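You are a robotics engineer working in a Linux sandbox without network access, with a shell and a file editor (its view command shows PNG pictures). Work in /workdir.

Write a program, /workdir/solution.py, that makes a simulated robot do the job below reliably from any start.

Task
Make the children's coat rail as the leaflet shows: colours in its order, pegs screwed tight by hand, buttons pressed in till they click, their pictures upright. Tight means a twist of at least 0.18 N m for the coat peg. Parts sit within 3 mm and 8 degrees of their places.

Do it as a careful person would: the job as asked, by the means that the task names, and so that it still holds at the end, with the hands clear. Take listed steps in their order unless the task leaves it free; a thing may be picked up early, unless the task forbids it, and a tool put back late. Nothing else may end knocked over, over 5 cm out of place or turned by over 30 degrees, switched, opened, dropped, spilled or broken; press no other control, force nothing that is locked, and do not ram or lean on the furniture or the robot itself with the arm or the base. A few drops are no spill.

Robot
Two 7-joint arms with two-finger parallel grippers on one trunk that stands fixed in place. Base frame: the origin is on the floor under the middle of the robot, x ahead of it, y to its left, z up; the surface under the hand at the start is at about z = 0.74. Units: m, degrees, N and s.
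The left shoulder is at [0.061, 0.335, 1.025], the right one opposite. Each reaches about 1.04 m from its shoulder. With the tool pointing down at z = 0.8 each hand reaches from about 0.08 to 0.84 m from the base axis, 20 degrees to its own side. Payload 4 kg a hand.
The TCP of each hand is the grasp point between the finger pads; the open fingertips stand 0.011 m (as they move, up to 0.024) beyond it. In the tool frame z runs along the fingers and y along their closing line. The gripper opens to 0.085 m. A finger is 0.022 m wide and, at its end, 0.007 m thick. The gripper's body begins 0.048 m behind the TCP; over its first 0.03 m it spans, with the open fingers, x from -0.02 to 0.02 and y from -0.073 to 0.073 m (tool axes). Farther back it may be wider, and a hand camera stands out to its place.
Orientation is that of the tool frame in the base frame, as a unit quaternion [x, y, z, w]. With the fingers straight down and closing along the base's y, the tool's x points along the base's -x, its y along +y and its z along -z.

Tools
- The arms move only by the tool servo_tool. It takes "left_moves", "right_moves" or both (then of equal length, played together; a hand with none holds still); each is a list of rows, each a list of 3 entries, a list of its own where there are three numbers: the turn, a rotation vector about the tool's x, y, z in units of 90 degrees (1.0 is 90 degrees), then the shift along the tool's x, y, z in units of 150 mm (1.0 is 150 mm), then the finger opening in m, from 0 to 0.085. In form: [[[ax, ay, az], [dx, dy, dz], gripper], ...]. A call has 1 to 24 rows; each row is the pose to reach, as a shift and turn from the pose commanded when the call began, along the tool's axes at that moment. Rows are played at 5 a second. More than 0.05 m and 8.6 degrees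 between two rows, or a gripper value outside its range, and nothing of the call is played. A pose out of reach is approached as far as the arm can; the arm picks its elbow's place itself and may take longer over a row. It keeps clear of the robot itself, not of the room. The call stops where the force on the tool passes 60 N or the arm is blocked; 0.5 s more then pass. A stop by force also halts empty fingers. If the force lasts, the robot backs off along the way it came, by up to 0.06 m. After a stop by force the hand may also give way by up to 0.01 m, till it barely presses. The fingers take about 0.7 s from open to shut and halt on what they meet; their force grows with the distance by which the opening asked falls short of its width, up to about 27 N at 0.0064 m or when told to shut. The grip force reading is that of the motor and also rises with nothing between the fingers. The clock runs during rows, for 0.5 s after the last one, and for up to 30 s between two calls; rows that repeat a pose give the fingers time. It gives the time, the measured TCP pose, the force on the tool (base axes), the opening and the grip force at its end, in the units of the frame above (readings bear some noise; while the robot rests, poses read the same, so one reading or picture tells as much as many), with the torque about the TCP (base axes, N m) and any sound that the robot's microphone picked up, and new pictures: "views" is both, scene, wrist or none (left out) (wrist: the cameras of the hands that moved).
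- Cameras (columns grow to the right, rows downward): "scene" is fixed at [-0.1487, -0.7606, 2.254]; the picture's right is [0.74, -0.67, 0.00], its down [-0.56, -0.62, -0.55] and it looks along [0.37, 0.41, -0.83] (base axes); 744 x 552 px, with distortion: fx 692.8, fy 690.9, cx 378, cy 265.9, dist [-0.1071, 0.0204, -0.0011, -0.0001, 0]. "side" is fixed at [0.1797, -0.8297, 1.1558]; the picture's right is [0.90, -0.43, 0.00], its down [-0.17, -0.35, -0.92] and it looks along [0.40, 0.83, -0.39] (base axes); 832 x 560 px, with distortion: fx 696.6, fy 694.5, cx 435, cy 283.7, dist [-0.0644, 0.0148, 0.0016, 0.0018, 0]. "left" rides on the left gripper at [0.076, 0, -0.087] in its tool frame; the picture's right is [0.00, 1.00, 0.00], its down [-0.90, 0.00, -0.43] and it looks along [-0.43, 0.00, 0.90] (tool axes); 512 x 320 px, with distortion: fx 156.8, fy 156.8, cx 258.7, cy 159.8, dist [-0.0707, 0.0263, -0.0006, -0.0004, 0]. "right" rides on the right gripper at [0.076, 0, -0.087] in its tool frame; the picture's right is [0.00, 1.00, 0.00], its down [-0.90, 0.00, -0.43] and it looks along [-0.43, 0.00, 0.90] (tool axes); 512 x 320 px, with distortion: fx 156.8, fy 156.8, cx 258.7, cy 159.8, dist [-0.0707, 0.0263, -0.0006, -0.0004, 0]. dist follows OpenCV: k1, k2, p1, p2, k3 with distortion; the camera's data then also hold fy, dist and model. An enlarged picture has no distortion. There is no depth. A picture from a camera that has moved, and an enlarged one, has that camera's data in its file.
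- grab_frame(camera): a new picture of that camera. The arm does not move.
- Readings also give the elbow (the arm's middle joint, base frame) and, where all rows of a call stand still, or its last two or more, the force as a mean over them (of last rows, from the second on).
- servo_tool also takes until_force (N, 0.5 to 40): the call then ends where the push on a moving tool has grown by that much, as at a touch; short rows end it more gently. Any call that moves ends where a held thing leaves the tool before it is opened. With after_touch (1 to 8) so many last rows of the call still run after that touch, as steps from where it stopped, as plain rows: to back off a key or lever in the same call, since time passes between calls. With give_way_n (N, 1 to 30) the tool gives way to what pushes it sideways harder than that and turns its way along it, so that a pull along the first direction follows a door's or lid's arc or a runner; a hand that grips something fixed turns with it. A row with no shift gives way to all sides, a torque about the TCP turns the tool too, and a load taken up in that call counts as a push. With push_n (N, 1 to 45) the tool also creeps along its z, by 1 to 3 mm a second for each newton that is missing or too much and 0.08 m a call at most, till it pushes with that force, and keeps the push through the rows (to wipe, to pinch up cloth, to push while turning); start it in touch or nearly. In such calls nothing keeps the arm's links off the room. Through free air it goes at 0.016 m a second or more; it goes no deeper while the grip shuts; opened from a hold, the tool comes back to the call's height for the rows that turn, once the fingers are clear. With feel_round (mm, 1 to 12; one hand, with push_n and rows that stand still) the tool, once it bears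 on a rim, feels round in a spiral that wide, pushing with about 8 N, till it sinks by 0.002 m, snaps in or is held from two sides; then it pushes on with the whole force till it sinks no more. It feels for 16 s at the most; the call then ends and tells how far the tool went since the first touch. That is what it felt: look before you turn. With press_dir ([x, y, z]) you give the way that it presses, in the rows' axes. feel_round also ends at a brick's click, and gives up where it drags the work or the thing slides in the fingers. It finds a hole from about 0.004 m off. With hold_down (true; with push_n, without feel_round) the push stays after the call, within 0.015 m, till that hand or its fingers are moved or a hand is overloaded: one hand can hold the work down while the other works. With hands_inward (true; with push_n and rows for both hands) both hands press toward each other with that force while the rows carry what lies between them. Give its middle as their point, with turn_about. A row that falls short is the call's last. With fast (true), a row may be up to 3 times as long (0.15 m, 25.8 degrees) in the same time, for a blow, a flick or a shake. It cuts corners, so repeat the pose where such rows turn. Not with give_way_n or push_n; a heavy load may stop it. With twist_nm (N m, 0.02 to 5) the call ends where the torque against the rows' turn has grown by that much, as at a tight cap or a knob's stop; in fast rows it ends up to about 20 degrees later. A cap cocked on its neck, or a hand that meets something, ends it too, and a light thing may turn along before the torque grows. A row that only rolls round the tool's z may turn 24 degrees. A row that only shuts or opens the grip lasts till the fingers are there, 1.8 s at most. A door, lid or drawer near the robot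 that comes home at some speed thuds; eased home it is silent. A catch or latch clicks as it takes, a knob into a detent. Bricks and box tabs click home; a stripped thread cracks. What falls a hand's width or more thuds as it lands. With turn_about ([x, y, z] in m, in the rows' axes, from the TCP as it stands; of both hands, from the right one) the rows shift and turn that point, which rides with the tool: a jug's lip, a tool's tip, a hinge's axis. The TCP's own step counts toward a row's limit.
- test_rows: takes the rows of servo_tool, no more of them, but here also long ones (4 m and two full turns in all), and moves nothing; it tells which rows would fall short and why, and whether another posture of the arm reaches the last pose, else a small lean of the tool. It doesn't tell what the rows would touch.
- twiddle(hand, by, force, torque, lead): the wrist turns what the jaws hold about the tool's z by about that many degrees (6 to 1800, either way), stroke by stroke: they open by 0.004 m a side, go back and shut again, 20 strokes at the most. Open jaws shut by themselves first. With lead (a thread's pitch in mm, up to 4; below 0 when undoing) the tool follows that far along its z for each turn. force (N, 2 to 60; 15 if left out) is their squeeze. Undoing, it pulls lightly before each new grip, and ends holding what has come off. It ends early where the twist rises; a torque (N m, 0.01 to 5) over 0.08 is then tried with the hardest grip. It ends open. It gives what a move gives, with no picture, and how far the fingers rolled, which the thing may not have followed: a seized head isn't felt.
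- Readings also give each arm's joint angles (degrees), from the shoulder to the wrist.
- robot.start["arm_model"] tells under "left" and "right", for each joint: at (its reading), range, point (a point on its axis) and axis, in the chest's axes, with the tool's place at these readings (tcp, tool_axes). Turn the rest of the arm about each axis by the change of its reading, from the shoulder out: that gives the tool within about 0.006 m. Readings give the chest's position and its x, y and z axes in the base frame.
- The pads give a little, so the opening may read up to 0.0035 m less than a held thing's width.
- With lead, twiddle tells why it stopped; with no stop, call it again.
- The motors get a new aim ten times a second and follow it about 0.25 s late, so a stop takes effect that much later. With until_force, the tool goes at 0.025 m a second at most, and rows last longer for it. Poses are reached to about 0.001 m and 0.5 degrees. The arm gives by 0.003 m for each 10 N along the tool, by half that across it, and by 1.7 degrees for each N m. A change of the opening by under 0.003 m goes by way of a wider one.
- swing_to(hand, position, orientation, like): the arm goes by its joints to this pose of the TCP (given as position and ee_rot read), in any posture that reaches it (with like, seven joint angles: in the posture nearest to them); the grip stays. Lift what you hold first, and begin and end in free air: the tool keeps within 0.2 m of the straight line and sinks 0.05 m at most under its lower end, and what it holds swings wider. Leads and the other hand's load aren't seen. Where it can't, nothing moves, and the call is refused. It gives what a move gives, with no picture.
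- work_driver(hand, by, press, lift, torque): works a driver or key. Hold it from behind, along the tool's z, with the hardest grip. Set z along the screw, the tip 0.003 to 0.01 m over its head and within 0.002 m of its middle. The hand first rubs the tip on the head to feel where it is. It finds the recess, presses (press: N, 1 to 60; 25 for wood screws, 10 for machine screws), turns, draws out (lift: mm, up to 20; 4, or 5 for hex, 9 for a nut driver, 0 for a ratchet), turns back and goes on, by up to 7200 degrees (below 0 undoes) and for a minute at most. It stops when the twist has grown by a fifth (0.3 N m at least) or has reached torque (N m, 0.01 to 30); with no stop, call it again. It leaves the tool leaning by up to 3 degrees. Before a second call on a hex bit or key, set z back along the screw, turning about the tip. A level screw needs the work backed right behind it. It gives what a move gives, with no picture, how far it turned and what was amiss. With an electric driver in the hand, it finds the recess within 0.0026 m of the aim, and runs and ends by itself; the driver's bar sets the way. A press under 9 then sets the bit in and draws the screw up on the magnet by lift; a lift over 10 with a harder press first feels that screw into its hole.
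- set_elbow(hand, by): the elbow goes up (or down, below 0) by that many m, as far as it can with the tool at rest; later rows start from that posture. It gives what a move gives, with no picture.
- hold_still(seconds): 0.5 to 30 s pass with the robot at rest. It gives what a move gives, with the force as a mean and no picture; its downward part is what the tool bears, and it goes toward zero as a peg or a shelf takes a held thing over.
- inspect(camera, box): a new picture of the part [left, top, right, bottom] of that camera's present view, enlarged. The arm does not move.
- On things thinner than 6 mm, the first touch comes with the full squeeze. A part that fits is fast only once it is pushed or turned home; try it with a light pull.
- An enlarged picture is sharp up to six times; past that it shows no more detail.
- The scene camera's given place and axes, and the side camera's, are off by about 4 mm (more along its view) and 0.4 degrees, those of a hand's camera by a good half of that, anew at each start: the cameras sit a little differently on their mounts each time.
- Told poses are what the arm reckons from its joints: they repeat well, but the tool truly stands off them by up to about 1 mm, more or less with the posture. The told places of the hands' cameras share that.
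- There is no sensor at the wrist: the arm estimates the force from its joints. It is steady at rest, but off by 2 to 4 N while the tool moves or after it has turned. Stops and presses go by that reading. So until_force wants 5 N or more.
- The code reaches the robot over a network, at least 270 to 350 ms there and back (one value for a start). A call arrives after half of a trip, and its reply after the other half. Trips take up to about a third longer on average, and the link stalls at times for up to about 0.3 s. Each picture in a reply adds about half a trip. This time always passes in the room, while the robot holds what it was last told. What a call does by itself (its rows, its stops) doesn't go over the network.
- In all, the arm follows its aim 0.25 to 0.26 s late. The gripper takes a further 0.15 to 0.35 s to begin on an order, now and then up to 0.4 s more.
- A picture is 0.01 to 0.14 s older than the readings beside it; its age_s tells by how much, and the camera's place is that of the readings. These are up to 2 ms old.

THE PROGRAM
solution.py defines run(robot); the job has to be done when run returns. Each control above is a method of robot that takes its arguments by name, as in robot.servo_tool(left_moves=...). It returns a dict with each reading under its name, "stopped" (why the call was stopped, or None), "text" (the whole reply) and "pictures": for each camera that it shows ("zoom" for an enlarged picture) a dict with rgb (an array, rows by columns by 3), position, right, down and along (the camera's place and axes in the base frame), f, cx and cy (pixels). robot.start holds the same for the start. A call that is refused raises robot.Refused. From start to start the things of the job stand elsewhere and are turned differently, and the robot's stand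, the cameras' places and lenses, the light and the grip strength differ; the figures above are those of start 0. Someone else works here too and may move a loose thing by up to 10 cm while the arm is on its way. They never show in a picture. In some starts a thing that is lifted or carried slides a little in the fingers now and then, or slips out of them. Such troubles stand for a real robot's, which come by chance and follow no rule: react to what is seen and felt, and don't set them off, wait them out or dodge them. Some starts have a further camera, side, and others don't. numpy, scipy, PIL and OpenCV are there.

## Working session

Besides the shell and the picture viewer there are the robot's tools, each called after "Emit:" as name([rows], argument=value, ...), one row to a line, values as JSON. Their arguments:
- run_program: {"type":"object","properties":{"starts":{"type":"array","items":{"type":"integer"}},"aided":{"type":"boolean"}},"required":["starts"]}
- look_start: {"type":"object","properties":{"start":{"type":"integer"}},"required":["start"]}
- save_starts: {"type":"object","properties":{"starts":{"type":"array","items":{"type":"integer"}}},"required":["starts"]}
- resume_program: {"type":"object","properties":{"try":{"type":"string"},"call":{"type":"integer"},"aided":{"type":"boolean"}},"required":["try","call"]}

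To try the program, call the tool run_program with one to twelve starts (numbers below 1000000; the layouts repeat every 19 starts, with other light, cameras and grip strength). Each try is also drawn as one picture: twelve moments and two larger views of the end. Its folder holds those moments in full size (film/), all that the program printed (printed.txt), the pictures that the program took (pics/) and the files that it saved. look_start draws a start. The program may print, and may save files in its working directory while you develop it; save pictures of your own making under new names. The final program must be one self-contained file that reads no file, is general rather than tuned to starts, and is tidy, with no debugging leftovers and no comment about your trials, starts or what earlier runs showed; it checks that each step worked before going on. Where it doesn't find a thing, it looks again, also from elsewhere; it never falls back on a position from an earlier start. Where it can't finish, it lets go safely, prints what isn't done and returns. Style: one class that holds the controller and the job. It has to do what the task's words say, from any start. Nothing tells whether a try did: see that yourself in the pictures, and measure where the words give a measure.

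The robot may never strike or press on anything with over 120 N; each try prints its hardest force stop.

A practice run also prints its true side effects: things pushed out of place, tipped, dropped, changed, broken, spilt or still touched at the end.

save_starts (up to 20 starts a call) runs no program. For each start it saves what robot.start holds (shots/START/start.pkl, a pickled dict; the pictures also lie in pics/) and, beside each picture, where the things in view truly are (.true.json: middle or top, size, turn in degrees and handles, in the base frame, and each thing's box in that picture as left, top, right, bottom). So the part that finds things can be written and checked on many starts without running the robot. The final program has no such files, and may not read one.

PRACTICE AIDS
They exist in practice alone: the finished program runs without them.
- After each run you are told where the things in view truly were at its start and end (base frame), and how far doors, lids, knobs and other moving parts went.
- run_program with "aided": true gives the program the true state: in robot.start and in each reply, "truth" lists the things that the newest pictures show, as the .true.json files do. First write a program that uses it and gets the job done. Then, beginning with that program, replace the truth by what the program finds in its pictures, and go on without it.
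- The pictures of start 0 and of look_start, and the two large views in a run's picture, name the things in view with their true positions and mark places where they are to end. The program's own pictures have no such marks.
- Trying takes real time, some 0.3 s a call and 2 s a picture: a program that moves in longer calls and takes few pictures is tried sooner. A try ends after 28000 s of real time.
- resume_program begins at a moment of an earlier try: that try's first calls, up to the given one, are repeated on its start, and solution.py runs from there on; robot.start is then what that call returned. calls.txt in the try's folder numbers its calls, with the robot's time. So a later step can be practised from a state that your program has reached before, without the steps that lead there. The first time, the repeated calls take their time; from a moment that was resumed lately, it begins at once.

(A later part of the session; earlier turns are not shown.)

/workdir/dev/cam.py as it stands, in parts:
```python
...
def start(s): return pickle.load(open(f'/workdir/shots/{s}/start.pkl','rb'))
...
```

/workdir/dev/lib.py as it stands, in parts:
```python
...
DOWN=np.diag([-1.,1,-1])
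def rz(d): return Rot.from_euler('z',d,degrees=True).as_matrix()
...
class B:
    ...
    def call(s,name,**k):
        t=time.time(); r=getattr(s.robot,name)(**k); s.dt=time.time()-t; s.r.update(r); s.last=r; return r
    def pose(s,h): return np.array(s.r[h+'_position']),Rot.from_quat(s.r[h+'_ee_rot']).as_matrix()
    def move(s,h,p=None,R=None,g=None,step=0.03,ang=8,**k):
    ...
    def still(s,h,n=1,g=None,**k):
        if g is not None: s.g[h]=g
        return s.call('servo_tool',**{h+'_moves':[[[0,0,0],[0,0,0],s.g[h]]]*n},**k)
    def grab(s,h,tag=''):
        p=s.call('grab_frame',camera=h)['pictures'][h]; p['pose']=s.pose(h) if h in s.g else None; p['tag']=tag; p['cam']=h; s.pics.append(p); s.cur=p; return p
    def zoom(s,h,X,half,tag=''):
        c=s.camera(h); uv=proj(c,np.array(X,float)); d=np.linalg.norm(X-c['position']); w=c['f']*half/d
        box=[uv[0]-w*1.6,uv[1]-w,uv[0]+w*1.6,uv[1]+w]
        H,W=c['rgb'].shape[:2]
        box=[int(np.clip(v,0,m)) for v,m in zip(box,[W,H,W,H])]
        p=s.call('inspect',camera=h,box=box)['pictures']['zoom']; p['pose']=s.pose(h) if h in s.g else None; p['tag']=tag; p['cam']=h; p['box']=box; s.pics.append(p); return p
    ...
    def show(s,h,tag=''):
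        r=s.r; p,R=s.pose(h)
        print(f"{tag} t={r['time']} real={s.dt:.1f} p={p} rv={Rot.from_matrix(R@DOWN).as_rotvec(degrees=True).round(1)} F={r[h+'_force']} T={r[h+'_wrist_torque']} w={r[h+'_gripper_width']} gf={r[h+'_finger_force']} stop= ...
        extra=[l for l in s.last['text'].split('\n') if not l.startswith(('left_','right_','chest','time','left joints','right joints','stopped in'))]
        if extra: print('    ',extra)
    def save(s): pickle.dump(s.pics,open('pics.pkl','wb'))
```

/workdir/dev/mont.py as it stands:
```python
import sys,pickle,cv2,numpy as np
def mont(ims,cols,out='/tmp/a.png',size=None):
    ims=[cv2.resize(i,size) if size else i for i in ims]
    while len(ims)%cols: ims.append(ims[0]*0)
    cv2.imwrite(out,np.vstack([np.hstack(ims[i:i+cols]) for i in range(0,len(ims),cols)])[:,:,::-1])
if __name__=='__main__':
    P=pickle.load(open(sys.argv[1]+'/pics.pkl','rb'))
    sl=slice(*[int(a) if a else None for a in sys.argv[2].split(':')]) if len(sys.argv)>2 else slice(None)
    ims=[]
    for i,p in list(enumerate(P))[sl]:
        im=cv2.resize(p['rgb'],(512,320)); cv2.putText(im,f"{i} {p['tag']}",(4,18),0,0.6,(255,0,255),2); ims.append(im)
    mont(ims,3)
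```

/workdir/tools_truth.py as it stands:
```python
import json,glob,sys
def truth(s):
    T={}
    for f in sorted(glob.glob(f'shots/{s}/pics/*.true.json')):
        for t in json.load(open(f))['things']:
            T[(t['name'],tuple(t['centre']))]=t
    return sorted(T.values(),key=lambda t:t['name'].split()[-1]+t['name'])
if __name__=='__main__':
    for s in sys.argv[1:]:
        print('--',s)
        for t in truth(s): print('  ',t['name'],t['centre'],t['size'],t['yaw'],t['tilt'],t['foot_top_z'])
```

Emit:
run_program(starts=[0])

```text
start 0: the program ran to its end; ended at 219 s after 51 calls; force stops 0; side effects: none; picture: runs/005_start0/film.png
truly, at the start (base frame, m): red collar middle [0.582, 0.257, 0.754], turned 179.0 degrees; yellow collar middle [0.675, 0.232, 0.754], turned -102.0 degrees; green collar middle [0.732, 0.034, 0.754], turned -91.0 degrees; blue collar middle [0.663, 0.065, 0.754], turned -2.0 degrees; purple collar middle [0.678, 0.392, 0.752], turned -179.0 degrees; coat peg middle [0.736, 0.229, 0.779], turned 57.0 degrees; red heart button middle [0.615, -0.353, 0.759], turned 172.0 degrees; coat peg middle [0.664, 0.13, 0.779], turned 110.0 degrees; yellow mushroom button middle [0.428, -0.308, 0.749], turned -27.0 degrees; coat peg middle [0.661, -0.054, 0.779], turned 94.0 degrees; green tree button middle [0.593, -0.3, 0.759], turned -80.0 degrees; coat peg middle [0.734, -0.171, 0.779], turned -120.0 degrees; blue boat button middle [0.662, -0.281, 0.759], turned 125.0 degrees; coat peg middle [0.655, -0.215, 0.779], turned 12.0 degrees; purple house button middle [0.477, -0.434, 0.756], turned 5.0 degrees; peg board middle [0.563, -0.015, 0.765], turned -90.0 degrees
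truly, at the end (base frame, m): red collar middle [0.54, 0.073, 0.77], turned 89.0 degrees; yellow collar middle [0.675, 0.232, 0.754], turned -102.0 degrees; green collar middle [0.732, 0.034, 0.754], turned -91.0 degrees; blue collar middle [0.663, 0.065, 0.754], turned -2.0 degrees; purple collar middle [0.678, 0.392, 0.752], turned -179.0 degrees; coat peg middle [0.736, 0.229, 0.779], turned 57.0 degrees; red heart button middle [0.615, -0.353, 0.759], turned 172.0 degrees; coat peg middle [0.54, 0.073, 0.804], turned 97.0 degrees; yellow mushroom button middle [0.428, -0.308, 0.749], turned -27.0 degrees; coat peg middle [0.661, -0.054, 0.779], turned 94.0 degrees; green tree button middle [0.593, -0.102, 0.769], turned -89.0 degrees; coat peg middle [0.734, -0.171, 0.779], turned -120.0 degrees; blue boat button middle [0.662, -0.281, 0.759], turned 125.0 degrees; coat peg middle [0.655, -0.215, 0.779], turned 12.0 degrees; purple house button middle [0.477, -0.434, 0.756], turned 5.0 degrees; peg board middle [0.563, -0.015, 0.765], turned -90.0 degrees
 (right hand): the force on the tool changed by as much as was asked; the 
push8 t=23.1 real=5.4 p=[ 0.5909 -0.1024  0.8016] rv=[-0.1  0.  -0.2] F=[-2.2, -1.8, 7.4] T=[0.06, -0.02, 0.02] w=0.0 gf=17.2 stop=
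push14 t=25.0 real=4.4 p=[ 0.591  -0.1024  0.8014] rv=[ 0.  -0.2 -0.2] F=[-3.6, -1.9, 13.4] T=[-0.03, -0.06, 0.03] w=0.0 gf=16.4 stop=
push20 t=26.8 real=4.7 p=[ 0.5912 -0.1023  0.8013] rv=[ 0.  -0.2 -0.2] F=[-5.2, -2.7, 20.2] T=[-0.09, -0.02, 0.0] w=0.0 gf=17.1 stop=
push26 t=28.7 real=5.7 p=[ 0.5913 -0.1021  0.8012] rv=[ 0.  -0.2 -0.2] F=[-7.1, -3.7, 25.4] T=[-0.09, 0.04, 0.0] w=0.0 gf=17.4 stop=
push32 t=30.6 real=5.4 p=[ 0.5915 -0.102   0.8009] rv=[ 0.  -0.3 -0.2] F=[-9.1, -4.6, 31.8] T=[-0.17, 0.04, -0.01] w=0.0 gf=17.1 stop=
push40 t=32.5 real=5.0 p=[ 0.5918 -0.1018  0.8008] rv=[ 0.  -0.3 -0.2] F=[-11.5, -6.4, 40.1] T=[-0.18, 0.17, -0.01] w=0.0 gf=16.8 stop=
grip t=44.4 real=2.3 p=[0.5824 0.2569 0.7735] rv=[-0.1  0.3 89.8] F=[-1.4, -5.9, 4.6] T=[0.68, -0.27, -0.15] w=0.0439 gf=26.7 stop=
touch t=55.1 real=7.5 p=[0.5398 0.0731 0.7892] rv=[-0.2  0.1  0.2] F=[0.5, -0.5, 0.8] T=[-0.02, 0.03, 0.0] w=0.0439 gf=26.3 stop=stopped in row 14 (left hand): the force on the tool changed by as much as was asked; the 
grip t=64.8 real=5.0 p=[0.6643 0.1296 0.8153] rv=[0.5 0.  0.1] F=[0.6, -1.0, 1.8] T=[0.13, 0.13, 0.07] w=0.03 gf=26.4 stop=
touch t=72.8 real=4.7 p=[0.5404 0.0732 0.8446] rv=[ 0.  -0.1  0.2] F=[-0.5, -0.8, 0.9] T=[0.1, -0.26, 0.09] w=0.03 gf=26.6 stop=stopped in row 7 (left hand): the force on the tool changed by as much as was asked; the c
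push t=75.1 real=5.0 p=[0.5403 0.0732 0.8445] rv=[ 0.  -0.2  0.2] F=[-1.2, 0.7, 5.6] T=[0.19, -0.25, 0.05] w=0.03 gf=26.9 stop=
twiddle t=135.3 real=123.3 p=[0.5401 0.0733 0.8427] rv=[  0.1  -0.8 -40.2] F=[1.2, 2.2, -2.7] T=[-0.12, 0.01, 0.09] w=0.0449 gf=0.1 stop=
     ['fingers rolled: 760.0', 'strokes: 5']
twiddle t=202.4 real=145.7 p=[0.5399 0.0733 0.8409] rv=[-0.4 -1.1 45.5] F=[-0.4, -3.5, 0.2] T=[0.33, -0.12, 0.07] w=0.0446 gf=0.1 stop=the twist at the wrist rose to the torque asked for
     ['fingers rolled: 682.0', 'strokes: 6', 'stopped: the twist at the wrist rose to the torque asked for']
twiddle t=215.4 real=25.0 p=[0.5395 0.0729 0.841 ] rv=[-0.1 -0.9 40.4] F=[-1.8, -4.5, -0.7] T=[0.63, -0.27, 0.04] w=0.0446 gf=0.0 stop=the twist at the wrist rose to the torque asked for
     ['fingers rolled: 2.0', 'strokes: 2', 'stopped: the twist at the wrist rose to the torque asked for']
real 432.23651671409607
```

```bash
cd /workdir; head -28 runs/005_start0/printed.txt | grep -v "^left\|^chest" | cut -c1-220; python3 dev/mont.py runs/005_start0 0:9
```

```text
grip t=6.2 real=2.1 p=[ 0.5921 -0.3012  0.7823] rv=[-0.2 -0.1  9.8] F=[-0.3, -0.3, 0.6] T=[0.21, -0.08, 0.09] w=0.032 gf=26.4 stop=
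touch t=13.9 real=4.9 p=[ 0.5911 -0.1024  0.7924] rv=[-0.1  0.   0.3] F=[0.9, 2.0, 1.5] T=[-0.31, 0.05, -0.03] w=0.032 gf=27.3 stop=stopped in row 10 (right hand): the force on the tool changed by as much as was asked; t
time: 13.9
right_position: [0.5911, -0.1024, 0.7924]
right_ee_rot: [-0.003, 1.0, -0.001, 0.0]
right_force: [0.9, 2.0, 1.5]
right_wrist_torque: [-0.31, 0.05, -0.03]
right_gripper_width: 0.032
right_finger_force: 27.3
right_joint angles: [-3.0, 65.6, -59.1, 74.6, 56.3, 70.1, 121.6]
right_elbow: [0.44, -0.3583, 1.204]
right joints allow a turn about the tool's z of: [360.0, -60.0]
stopped in row 10 (right hand): the force on the tool changed by as much as was asked; the commanded pose now lies on the row's line, as far along as the tool got
touch top t=21.3 real=4.2 p=[ 0.5904 -0.1026  0.8019] rv=[-0.1  0.  -0.2] F=[-0.5, -0.3, 1.0] T=[0.0, -0.05, 0.03] w=0.0 gf=16.6 stop=stopped in row 9 (right hand): the force on the tool changed by as much as was asked; 
push8 t=23.1 real=5.4 p=[ 0.5909 -0.1024  0.8016] rv=[-0.1  0.  -0.2] F=[-2.2, -1.8, 7.4] T=[0.06, -0.02, 0.02] w=0.0 gf=17.2 stop=
push14 t=25.0 real=4.4 p=[ 0.591  -0.1024  0.8014] rv=[ 0.  -0.2 -0.2] F=[-3.6, -1.9, 13.4] T=[-0.03, -0.06, 0.03] w=0.0 gf=16.4 stop=
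push20 t=26.8 real=4.7 p=[ 0.5912 -0.1023  0.8013] rv=[ 0.  -0.2 -0.2] F=[-5.2, -2.7, 20.2] T=[-0.09, -0.02, 0.0] w=0.0 gf=17.1 stop=
push26 t=28.7 real=5.7 p=[ 0.5913 -0.1021  0.8012] rv=[ 0.  -0.2 -0.2] F=[-7.1, -3.7, 25.4] T=[-0.09, 0.04, 0.0] w=0.0 gf=17.4 stop=
```

View /tmp/a.png

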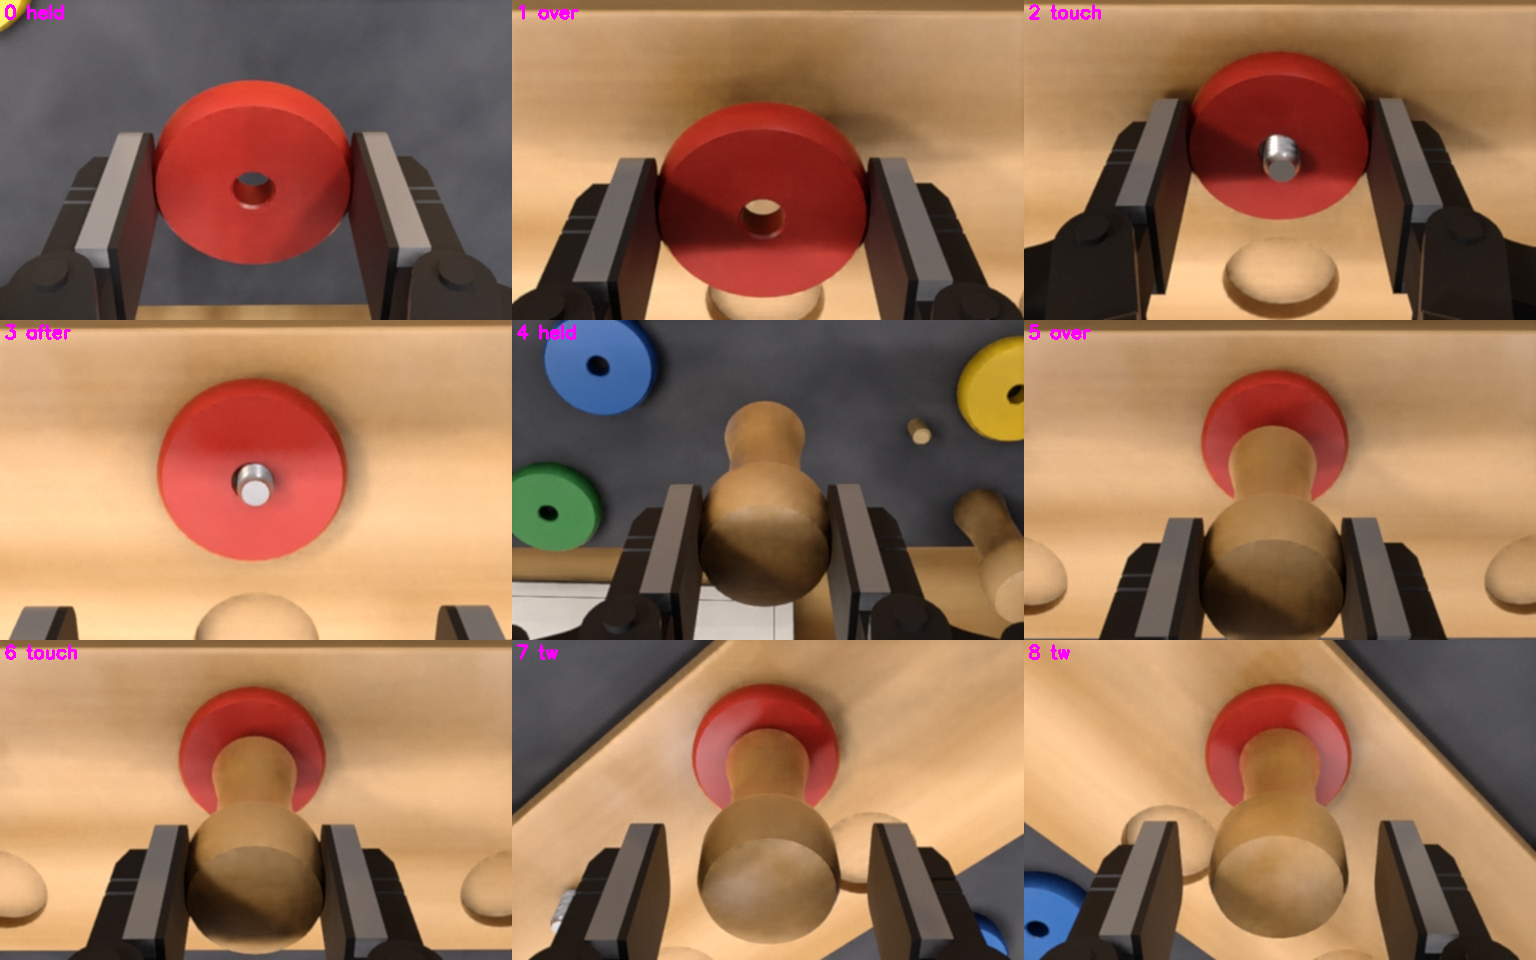

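```bash
cd /workdir
cat > solution.py <<'E'
import sys; sys.path.insert(0,'/workdir/dev')
from lib import *
A=np.array
def unit(v): return v/np.linalg.norm(v)
def orient(yaw,lean=0,az=0):
    return Rot.from_rotvec(np.radians(lean)*A([np.sin(np.radians(az)),-np.cos(np.radians(az)),0])).as_matrix()@rz(yaw)@DOWN
def both(b,tl,tr):
    rows={}; n=1
    for h,(p,R) in (('left',tl),('right',tr)):
        p0,R0=b.pose(h); rv=Rot.from_matrix(R0.T@R).as_rotvec(); d=R0.T@(A(p)-p0); rows[h]=(rv,d)
        n=int(max(n,np.ceil(np.linalg.norm(d)/0.04),np.ceil(np.degrees(np.linalg.norm(rv))/8)))
    b.call('servo_tool',**{h+'_moves':[[list(rv*i/n/(np.pi/2)),list(d*i/n/0.15),0.085] for i in range(1,n+1)] for h,(rv,d) in rows.items()})
def tile(b,h,tag,box=(130,28,386,188)):
    p=b.call('inspect',camera=h,box=list(box))['pictures']['zoom']; p['pose']=b.pose(h); p['tag']=tag; p['cam']=h; b.pics.append(p)
def data(b,robot):
    T=robot.start['truth']; T=T['things'] if isinstance(T,dict) else T
    bd=A([t for t in T if t['name']=='peg board'][0]['centre'])
    for x,z,lean,y in ((0.49,0.99,0,0.14),(0.49,0.99,0,0.42),(0.72,0.93,14,0.42),(0.72,0.93,14,0.14)):
        both(b,([x,y,z],orient(0,lean)),([x,-y,z],orient(0,lean))); b.show('left'); 
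        for h in('left','right'): tile(b,h,'survey')
    both(b,([0.4,0.42,0.93],DOWN),([0.72,bd[1]-0.12,0.93],orient(0,30)))
    b.grab('right','wide'); b.zoom('right',bd+[0.28,-0.14,0.045],0.06,'leaflet'); b.zoom('right',bd+[0.30,-0.0,0.08],0.16,'leaflet')
    both(b,([0.4,0.42,0.93],DOWN),([0.4,-0.42,0.93],DOWN))
    for h,sg in(('left',1),('right',-1)):
        S=A([0.06,0.335*sg,1.025])
        for t in sorted([t for t in T if t['name']!='peg board' and t['centre'][1]*sg>=0],key=lambda t:t['centre'][1]):
            X=A(t['centre']); az=np.degrees(np.arctan2(X[1]-S[1],X[0]-S[0]))
            for k,off in enumerate(([0.03,0,0.11],[0.0,0.07,0.11])):
                if k and t['tilt']<3: continue
                for lean in(0,8,16,24,32):
                    R=orient(0,lean,az); p=X-R@off
                    if np.linalg.norm(p-0.31*R[:,2]-S)<0.70: break
                b.move(h,p,R,step=0.04); b.zoom(h,X,0.045,'part '+t['name']); b.pics[-1]['truth']=t
                if not k and t['tilt']>3: tile(b,h,'near')
        R=DOWN; c=bd+[0,0.088*sg,0]; b.move(h,c+[-0.03,0,0.10],R); b.zoom(h,c,0.055,'board')
        b.move(h,[0.4,0.42*sg,0.93],DOWN)
    pickle.dump(T,open('truth.pkl','wb'))
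def run(robot):
    b=B(robot); t0=time.time(); print(time.ctime())
    if abs(robot.start['left_position'][0]-0.4482)>0.0005:
        data(b,robot); b.save(); print('real',time.time()-t0,time.ctime()); return
    def sock(i): return A([0.5917,-0.015+0.088*(2-i),0.766])
    h='right'
    R=rz(10)@DOWN
    b.move('left',[0.4,0.4,1.0],DOWN)
    b.move(h,[0.593,-0.3,0.84],R,g=0.05); b.move(h,[0.593,-0.3,0.7825],R,step=0.015); b.still(h,1,g=0.0); b.show(h,'grip')
    b.move(h,[0.593,-0.3,0.84],R)
    s=sock(2)+[-0.001,0.0003,0]
    b.move(h,[s[0],s[1],0.83],DOWN); b.move(h,[s[0],s[1],0.805],DOWN)
    b.move(h,[s[0],s[1],0.785],DOWN,step=0.002,until_force=8); b.show(h,'touch')
    b.still(h,1,g=0.042); b.move(h,[s[0],s[1],0.815],DOWN); b.still(h,1,g=0.0)
    b.move(h,[s[0],s[1],0.785],DOWN,step=0.002,until_force=6); b.show(h,'touch top')
    for F in (8,14,20,26,32,40):
        b.still(h,5,push_n=F); b.show(h,f'push{F}')
    b.move(h,[s[0],s[1],0.86],DOWN); b.grab(h); print([t for t in b.last['truth'] if 'green tree' in t['name'] or 'board' in t['name']])
    b.save(); print('real',time.time()-t0,time.ctime())
E
```

```text
(no output)
```

Emit:
run_program(starts=[0,16,2,10,1], aided=true)

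```text
start 0: the program ran to its end; ended at 39 s after 20 calls; force stops 0; side effects: none; picture: runs/006_start0/film.png
truly, at the start (base frame, m): red collar middle [0.582, 0.257, 0.754], turned 179.0 degrees; yellow collar middle [0.675, 0.232, 0.754], turned -102.0 degrees; green collar middle [0.732, 0.034, 0.754], turned -91.0 degrees; blue collar middle [0.663, 0.065, 0.754], turned -2.0 degrees; purple collar middle [0.678, 0.392, 0.752], turned -179.0 degrees; coat peg middle [0.736, 0.229, 0.779], turned 57.0 degrees; red heart button middle [0.615, -0.353, 0.759], turned 172.0 degrees; coat peg middle [0.664, 0.13, 0.779], turned 110.0 degrees; yellow mushroom button middle [0.428, -0.308, 0.749], turned -27.0 degrees; coat peg middle [0.661, -0.054, 0.779], turned 94.0 degrees; green tree button middle [0.593, -0.3, 0.759], turned -80.0 degrees; coat peg middle [0.734, -0.171, 0.779], turned -120.0 degrees; blue boat button middle [0.662, -0.281, 0.759], turned 125.0 degrees; coat peg middle [0.655, -0.215, 0.779], turned 12.0 degrees; purple house button middle [0.477, -0.434, 0.756], turned 5.0 degrees; peg board middle [0.563, -0.015, 0.765], turned -90.0 degrees
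truly, at the end (base frame, m): red collar middle [0.582, 0.257, 0.754], turned 179.0 degrees; yellow collar middle [0.675, 0.232, 0.754], turned -102.0 degrees; green collar middle [0.732, 0.034, 0.754], turned -91.0 degrees; blue collar middle [0.663, 0.065, 0.754], turned -2.0 degrees; purple collar middle [0.678, 0.392, 0.752], turned -179.0 degrees; coat peg middle [0.736, 0.229, 0.779], turned 57.0 degrees; red heart button middle [0.615, -0.353, 0.759], turned 172.0 degrees; coat peg middle [0.664, 0.13, 0.779], turned 110.0 degrees; yellow mushroom button middle [0.428, -0.308, 0.749], turned -27.0 degrees; coat peg middle [0.661, -0.054, 0.779], turned 94.0 degrees; green tree button middle [0.592, -0.014, 0.769], turned -90.0 degrees; coat peg middle [0.734, -0.171, 0.779], turned -120.0 degrees; blue boat button middle [0.662, -0.281, 0.759], turned 125.0 degrees; coat peg middle [0.655, -0.215, 0.779], turned 12.0 degrees; purple house button middle [0.477, -0.434, 0.756], turned 5.0 degrees; peg board middle [0.563, -0.014, 0.765], turned -90.0 degrees
Wed Dec 23 06:43:51 2026
grip t=9.6 real=1.9 p=[ 0.5931 -0.2993  0.7822] rv=[ 0.1 -0.2 10.1] F=[0.4, -1.2, 0.8] T=[0.24, 0.0, -0.03] w=0.032 gf=27.5 stop=
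touch t=18.2 real=8.5 p=[ 0.5921 -0.0146  0.7921] rv=[-0.2 -0.3 -0.3] F=[2.9, -0.8, 0.8] T=[-0.13, 0.05, -0.05] w=0.032 gf=26.9 stop=stopped in row 11 (right hand): the force on the tool changed by as much as was asked; the
     ['heard: snap']
touch top t=25.7 real=4.9 p=[ 0.5911 -0.0148  0.8017] rv=[ 0.   0.1 -0.1] F=[-0.3, 0.4, 2.3] T=[-0.25, -0.12, 0.04] w=0.0 gf=19.3 stop=stopped in row 10 (right hand): the force on the tool changed by as much as was asked; the
push8 t=27.6 real=7.0 p=[ 0.5912 -0.0146  0.8016] rv=[ 0.   0.1 -0.2] F=[-2.2, -1.0, 8.4] T=[-0.26, -0.1, 0.06] w=0.0 gf=16.4 stop=
push14 t=29.4 real=5.7 p=[ 0.5912 -0.0145  0.8016] rv=[ 0.   0.  -0.2] F=[-4.3, -2.4, 14.3] T=[-0.31, -0.09, 0.06] w=0.0 gf=17.4 stop=
push20 t=31.3 real=5.9 p=[ 0.5913 -0.0144  0.8016] rv=[ 0.   0.  -0.1] F=[-6.0, -3.8, 20.5] T=[-0.38, -0.02, 0.07] w=0.0 gf=16.7 stop=
push26 t=33.2 real=6.4 p=[ 0.5914 -0.0143  0.8015] rv=[ 0.1 -0.1 -0.2] F=[-5.8, -3.9, 25.8] T=[-0.35, 0.15, 0.04] w=0.0 gf=17.3 stop=
push32 t=35.0 real=5.6 p=[ 0.5918 -0.0141  0.8016] rv=[ 0.1 -0.2 -0.2] F=[-7.6, -6.1, 32.0] T=[-0.32, 0.23, 0.0] w=0.0 gf=17.1 stop=
push40 t=36.9 real=5.7 p=[ 0.5919 -0.0139  0.8015] rv=[ 0.1 -0.2 -0.2] F=[-10.5, -8.4, 41.0] T=[-0.4, 0.32, 0.01] w=0.0 gf=17.1 stop=
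[{'name': 'green tree button', 'centre': [0.592, -0.014, 0.769], 'size': [0.032, 0.032, 0.018], 'yaw': -90.0, 'tilt': 0, 'foot_top_z': [0.76, 0.778]}, {'name': 'peg board', 'centre': [0.563, -0.014, 0.765], 'size': [0.45, 0.112, 0.031], 'yaw': -90.0, 'tilt': 0, 'foot_top_z': [0.75, 0.781]}]
real 82.52304887771606 Wed Dec 23 06:45:14 2026

start 16: the program ran to its end; ended at 89 s after 62 calls; force stops 0; side effects: none; picture: runs/006_start16/film.png
truly, at the start (base frame, m): red collar middle [0.3, 0.206, 0.744], turned -68.0 degrees; yellow collar middle [0.629, 0.303, 0.754], turned -137.0 degrees; green collar middle [0.521, 0.336, 0.754], turned 101.0 degrees; blue collar middle [0.636, 0.399, 0.754], turned -154.0 degrees; purple collar middle [0.469, 0.417, 0.754], turned -30.0 degrees; coat peg middle [0.746, 0.238, 0.779], turned 125.0 degrees; red heart button middle [0.634, -0.386, 0.749], turned -52.0 degrees; coat peg middle [0.781, 0.159, 0.769], turned 83.0 degrees; yellow mushroom button middle [0.447, -0.228, 0.754], turned -13.0 degrees; coat peg middle [0.669, -0.034, 0.779], turned -120.0 degrees; green tree button middle [0.593, -0.25, 0.759], turned -80.0 degrees; coat peg middle [0.719, -0.106, 0.779], turned -11.0 degrees; blue boat button middle [0.694, -0.303, 0.759], turned 25.0 degrees; coat peg middle [0.663, -0.182, 0.779], turned -170.0 degrees; purple house button middle [0.558, -0.373, 0.756], turned 116.0 degrees; peg board middle [0.563, 0.035, 0.765], turned -90.0 degrees
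truly, at the end (base frame, m): red collar middle [0.3, 0.206, 0.744], turned -68.0 degrees; yellow collar middle [0.629, 0.303, 0.754], turned -137.0 degrees; green collar middle [0.521, 0.336, 0.754], turned 101.0 degrees; blue collar middle [0.636, 0.399, 0.754], turned -154.0 degrees; purple collar middle [0.469, 0.417, 0.754], turned -30.0 degrees; coat peg middle [0.746, 0.238, 0.779], turned 125.0 degrees; red heart button middle [0.634, -0.386, 0.749], turned -52.0 degrees; coat peg middle [0.781, 0.159, 0.769], turned 83.0 degrees; yellow mushroom button middle [0.447, -0.228, 0.754], turned -13.0 degrees; coat peg middle [0.669, -0.034, 0.779], turned -120.0 degrees; green tree button middle [0.593, -0.25, 0.759], turned -80.0 degrees; coat peg middle [0.719, -0.106, 0.779], turned -11.0 degrees; blue boat button middle [0.694, -0.303, 0.759], turned 25.0 degrees; coat peg middle [0.663, -0.182, 0.779], turned -170.0 degrees; purple house button middle [0.558, -0.373, 0.756], turned 116.0 degrees; shoe proofer bottle middle [0.64, -0.8, 0.912], turned -180.0 degrees
Wed Dec 23 06:43:15 2026
 t=1.7 real=1.8 p=[0.49   0.1394 0.9892] rv=[0.1 0.  0. ] F=[0.3, 1.3, -1.1] T=[-0.04, 0.0, 0.0] w=0.0853 gf=0.0 stop=
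 t=5.2 real=3.0 p=[0.4899 0.4207 0.9901] rv=[-0.1 -0.1  0. ] F=[1.1, -0.2, -1.1] T=[0.04, -0.03, 0.2] w=0.0853 gf=0.1 stop=
 t=8.8 real=3.0 p=[0.7202 0.4203 0.9303] rv=[  0.1 -14.   -0.1] F=[0.1, 0.3, -1.4] T=[-0.01, -0.09, 0.1] w=0.0853 gf=0.0 stop=
 t=13.2 real=4.0 p=[0.72   0.1395 0.9299] rv=[ -0.2 -13.8   0.1] F=[0.7, 1.4, -0.3] T=[-0.31, 0.17, 0.06] w=0.0853 gf=0.1 stop=
real 119.57589483261108 Wed Dec 23 06:45:14 2026

start 2: the program ran to its end; ended at 77 s after 59 calls; force stops 0; side effects: none; picture: runs/006_start2/film.png
truly, at the start (base frame, m): red collar middle [0.723, 0.387, 0.754], turned 51.0 degrees; yellow collar middle [0.622, 0.381, 0.754], turned -127.0 degrees; green collar middle [0.418, 0.153, 0.744], turned -27.0 degrees; blue collar middle [0.681, 0.103, 0.754], turned -18.0 degrees; purple collar middle [0.632, 0.486, 0.744], turned 0.0 degrees; coat peg middle [0.752, 0.254, 0.779], turned -18.0 degrees; red heart button middle [0.644, -0.374, 0.755], turned 149.0 degrees; coat peg middle [0.742, 0.168, 0.779], turned -20.0 degrees; yellow mushroom button middle [0.535, -0.233, 0.759], turned 57.0 degrees; coat peg middle [0.685, -0.073, 0.779], turned 127.0 degrees; green tree button middle [0.605, -0.24, 0.759], turned -99.0 degrees; coat peg middle [0.729, -0.126, 0.779], turned 14.0 degrees; blue boat button middle [0.765, -0.264, 0.756], turned 179.0 degrees; coat peg middle [0.786, -0.206, 0.769], turned 78.0 degrees; purple house button middle [0.572, -0.352, 0.759], turned 23.0 degrees; peg board middle [0.563, 0.035, 0.765], turned -90.0 degrees
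truly, at the end (base frame, m): red collar middle [0.723, 0.387, 0.754], turned 51.0 degrees; yellow collar middle [0.622, 0.381, 0.754], turned -127.0 degrees; green collar middle [0.418, 0.153, 0.744], turned -27.0 degrees; blue collar middle [0.681, 0.103, 0.754], turned -18.0 degrees; purple collar middle [0.632, 0.486, 0.744], turned 0.0 degrees; coat peg middle [0.752, 0.254, 0.779], turned -18.0 degrees; red heart button middle [0.644, -0.374, 0.755], turned 149.0 degrees; coat peg middle [0.742, 0.168, 0.779], turned -20.0 degrees; yellow mushroom button middle [0.535, -0.233, 0.759], turned 57.0 degrees; coat peg middle [0.685, -0.073, 0.779], turned 127.0 degrees; green tree button middle [0.605, -0.24, 0.759], turned -99.0 degrees; coat peg middle [0.729, -0.126, 0.779], turned 14.0 degrees; blue boat button middle [0.765, -0.264, 0.756], turned 179.0 degrees; coat peg middle [0.786, -0.206, 0.769], turned 78.0 degrees; purple house button middle [0.572, -0.352, 0.759], turned 23.0 degrees; shoe proofer bottle middle [0.64, -0.8, 0.912], turned -180.0 degrees
Wed Dec 23 06:43:12 2026
 t=2.3 real=2.3 p=[0.4901 0.1401 0.9889] rv=[ 0.  -0.2  0. ] F=[0.7, -1.4, 0.0] T=[0.13, 0.18, -0.07] w=0.0851 gf=0.0 stop=
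 t=5.5 real=2.5 p=[0.4899 0.4204 0.9907] rv=[ 0.   0.1 -0.1] F=[-0.2, -0.5, 0.2] T=[0.08, 0.04, 0.02] w=0.0851 gf=0.0 stop=
 t=9.1 real=3.4 p=[0.719  0.4202 0.9299] rv=[ -0.2 -13.7   0.1] F=[0.1, -2.3, -1.2] T=[0.27, 0.04, 0.13] w=0.0851 gf=0.1 stop=
 t=12.5 real=3.1 p=[0.7201 0.1397 0.9291] rv=[  0.1 -14.    0.1] F=[0.2, -0.8, -0.8] T=[0.07, 0.05, 0.0] w=0.0851 gf=0.0 stop=
real 106.90423560142517 Wed Dec 23 06:44:59 2026

start 10: the program ran to its end; ended at 80 s after 56 calls; force stops 0; side effects: none; picture: runs/006_start10/film.png
truly, at the start (base frame, m): red collar middle [0.682, 0.26, 0.754], turned 151.0 degrees; yellow collar middle [0.363, 0.397, 0.744], turned 110.0 degrees; green collar middle [0.732, 0.123, 0.754], turned -175.0 degrees; blue collar middle [0.517, 0.316, 0.754], turned 107.0 degrees; purple collar middle [0.448, 0.27, 0.751], turned 93.0 degrees; coat peg middle [0.749, 0.237, 0.779], turned -27.0 degrees; red heart button middle [0.665, -0.448, 0.749], turned 91.0 degrees; coat peg middle [0.688, 0.066, 0.779], turned -4.0 degrees; yellow mushroom button middle [0.482, -0.349, 0.759], turned 97.0 degrees; coat peg middle [0.689, -0.045, 0.779], turned 95.0 degrees; green tree button middle [0.614, -0.343, 0.759], turned -81.0 degrees; coat peg middle [0.726, -0.15, 0.779], turned 109.0 degrees; blue boat button middle [0.722, -0.346, 0.759], turned 92.0 degrees; coat peg middle [0.777, -0.269, 0.769], turned -62.0 degrees; purple house button middle [0.553, -0.375, 0.759], turned -110.0 degrees; peg board middle [0.563, -0.015, 0.765], turned -90.0 degrees
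truly, at the end (base frame, m): red collar middle [0.682, 0.26, 0.754], turned 151.0 degrees; yellow collar middle [0.363, 0.397, 0.744], turned 110.0 degrees; green collar middle [0.732, 0.123, 0.754], turned -175.0 degrees; blue collar middle [0.517, 0.316, 0.754], turned 107.0 degrees; purple collar middle [0.448, 0.27, 0.751], turned 93.0 degrees; coat peg middle [0.749, 0.237, 0.779], turned -27.0 degrees; red heart button middle [0.665, -0.448, 0.749], turned 91.0 degrees; coat peg middle [0.688, 0.066, 0.779], turned -4.0 degrees; yellow mushroom button middle [0.482, -0.349, 0.759], turned 97.0 degrees; coat peg middle [0.689, -0.045, 0.779], turned 95.0 degrees; green tree button middle [0.614, -0.343, 0.759], turned -81.0 degrees; coat peg middle [0.726, -0.15, 0.779], turned 109.0 degrees; blue boat button middle [0.722, -0.346, 0.759], turned 92.0 degrees; coat peg middle [0.777, -0.269, 0.769], turned -62.0 degrees; purple house button middle [0.553, -0.375, 0.759], turned -110.0 degrees
Wed Dec 23 06:43:13 2026
 t=1.5 real=1.8 p=[0.4902 0.1402 0.9897] rv=[0. 0. 0.] F=[1.0, 1.1, 1.0] T=[-0.14, 0.25, 0.01] w=0.0852 gf=0.0 stop=
 t=5.0 real=2.6 p=[0.4893 0.4196 0.9907] rv=[-0.1  0.   0. ] F=[2.0, -0.1, -0.1] T=[-0.08, 0.28, 0.05] w=0.0852 gf=0.1 stop=
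 t=8.7 real=3.1 p=[0.72   0.4203 0.9303] rv=[  0.1 -13.9   0.1] F=[1.3, 1.4, 0.8] T=[-0.22, 0.25, 0.01] w=0.0852 gf=0.0 stop=
 t=12.8 real=3.6 p=[0.7201 0.1403 0.9301] rv=[  0.1 -13.9   0.1] F=[1.2, 0.5, 2.6] T=[-0.04, 0.3, -0.08] w=0.0852 gf=0.0 stop=
real 106.3378312587738 Wed Dec 23 06:44:59 2026

start 1: the program ran to its end; ended at 75 s after 56 calls; force stops 0; side effects: none; picture: runs/006_start1/film.png
truly, at the start (base frame, m): red collar middle [0.473, 0.326, 0.744], turned -115.0 degrees; yellow collar middle [0.501, 0.025, 0.752], turned 14.0 degrees; green collar middle [0.582, 0.268, 0.754], turned 104.0 degrees; blue collar middle [0.752, 0.327, 0.754], turned -64.0 degrees; purple collar middle [0.635, 0.409, 0.744], turned -39.0 degrees; coat peg middle [0.78, 0.149, 0.779], turned -62.0 degrees; red heart button middle [0.716, -0.407, 0.759], turned 100.0 degrees; coat peg middle [0.768, 0.094, 0.779], turned -6.0 degrees; yellow mushroom button middle [0.531, -0.376, 0.759], turned 0.0 degrees; coat peg middle [0.756, -0.107, 0.779], turned 54.0 degrees; green tree button middle [0.624, -0.353, 0.759], turned -5.0 degrees; coat peg middle [0.797, -0.255, 0.779], turned -113.0 degrees; blue boat button middle [0.717, -0.335, 0.759], turned 71.0 degrees; coat peg middle [0.743, -0.275, 0.779], turned -90.0 degrees; purple house button middle [0.554, -0.482, 0.749], turned -58.0 degrees; peg board middle [0.613, -0.065, 0.765], turned -90.0 degrees
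truly, at the end (base frame, m): red collar middle [0.473, 0.326, 0.744], turned -115.0 degrees; yellow collar middle [0.501, 0.025, 0.752], turned 14.0 degrees; green collar middle [0.582, 0.268, 0.754], turned 104.0 degrees; blue collar middle [0.752, 0.327, 0.754], turned -64.0 degrees; purple collar middle [0.635, 0.409, 0.744], turned -39.0 degrees; coat peg middle [0.78, 0.149, 0.779], turned -62.0 degrees; red heart button middle [0.716, -0.407, 0.759], turned 100.0 degrees; coat peg middle [0.768, 0.094, 0.779], turned -6.0 degrees; yellow mushroom button middle [0.531, -0.376, 0.759], turned 0.0 degrees; coat peg middle [0.756, -0.107, 0.779], turned 54.0 degrees; green tree button middle [0.624, -0.353, 0.759], turned -5.0 degrees; coat peg middle [0.797, -0.255, 0.779], turned -113.0 degrees; blue boat button middle [0.717, -0.335, 0.759], turned 71.0 degrees; coat peg middle [0.743, -0.275, 0.779], turned -90.0 degrees; purple house button middle [0.554, -0.482, 0.749], turned -58.0 degrees; peg board middle [0.613, -0.065, 0.765], turned -90.0 degrees
Wed Dec 23 06:43:13 2026
 t=1.3 real=1.5 p=[0.4895 0.1395 0.9901] rv=[ 0.3 -0.1  0.1] F=[-0.7, 1.3, -1.8] T=[-0.34, 0.14, -0.04] w=0.0851 gf=0.1 stop=
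 t=5.0 real=2.7 p=[0.4915 0.4208 0.9885] rv=[-0.2  0.   0. ] F=[-1.2, 1.5, -0.8] T=[-0.24, 0.15, -0.22] w=0.0851 gf=0.0 stop=
 t=7.4 real=1.7 p=[0.537  0.4202 0.9836] rv=[ 0.5 -3.  -0.2] F=[0.4, 2.4, -1.6] T=[-0.46, 0.19, -0.38] w=0.0851 gf=0.0 stop=stopped in row 3 (left hand): the arm was blocked (upper arm on something outside); the co
     ['the left upper arm leant on something, up to 49 N', 'hardest press of base, trunk or arm so far: 45 N', 'stops so far: 1']
 t=11.2 real=2.9 p=[0.7198 0.1407 0.9282] rv=[  0.  -13.4   0.3] F=[-0.9, 0.9, -1.3] T=[-0.4, -0.1, -0.16] w=0.0851 gf=0.1 stop=
     ['the left upper arm leant on something, up to 14 N', 'hardest press of base, trunk or arm so far: 45 N', 'stops so far: 1']
real 102.05025553703308 Wed Dec 23 06:44:56 2026
```

```bash
cd /workdir
ls runs/006_start1/film; python3 -c "
import cv2,numpy as np,glob
f=sorted(glob.glob('runs/006_start1/film/*'))
ims=[cv2.imread(a) for a in f[:3]]; print(ims[0].shape)
cv2.imwrite('/tmp/b.png',np.hstack(ims[:2]))"; python3 dev/mont.py runs/006_start16 0:12
```

```text
00_0s.png
01_5s.png
02_11s.png
03_24s.png
04_29s.png
05_35s.png
06_40s.png
07_47s.png
08_54s.png
09_65s.png
10_71s.png
11_75s.png
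(400, 640, 3)
```

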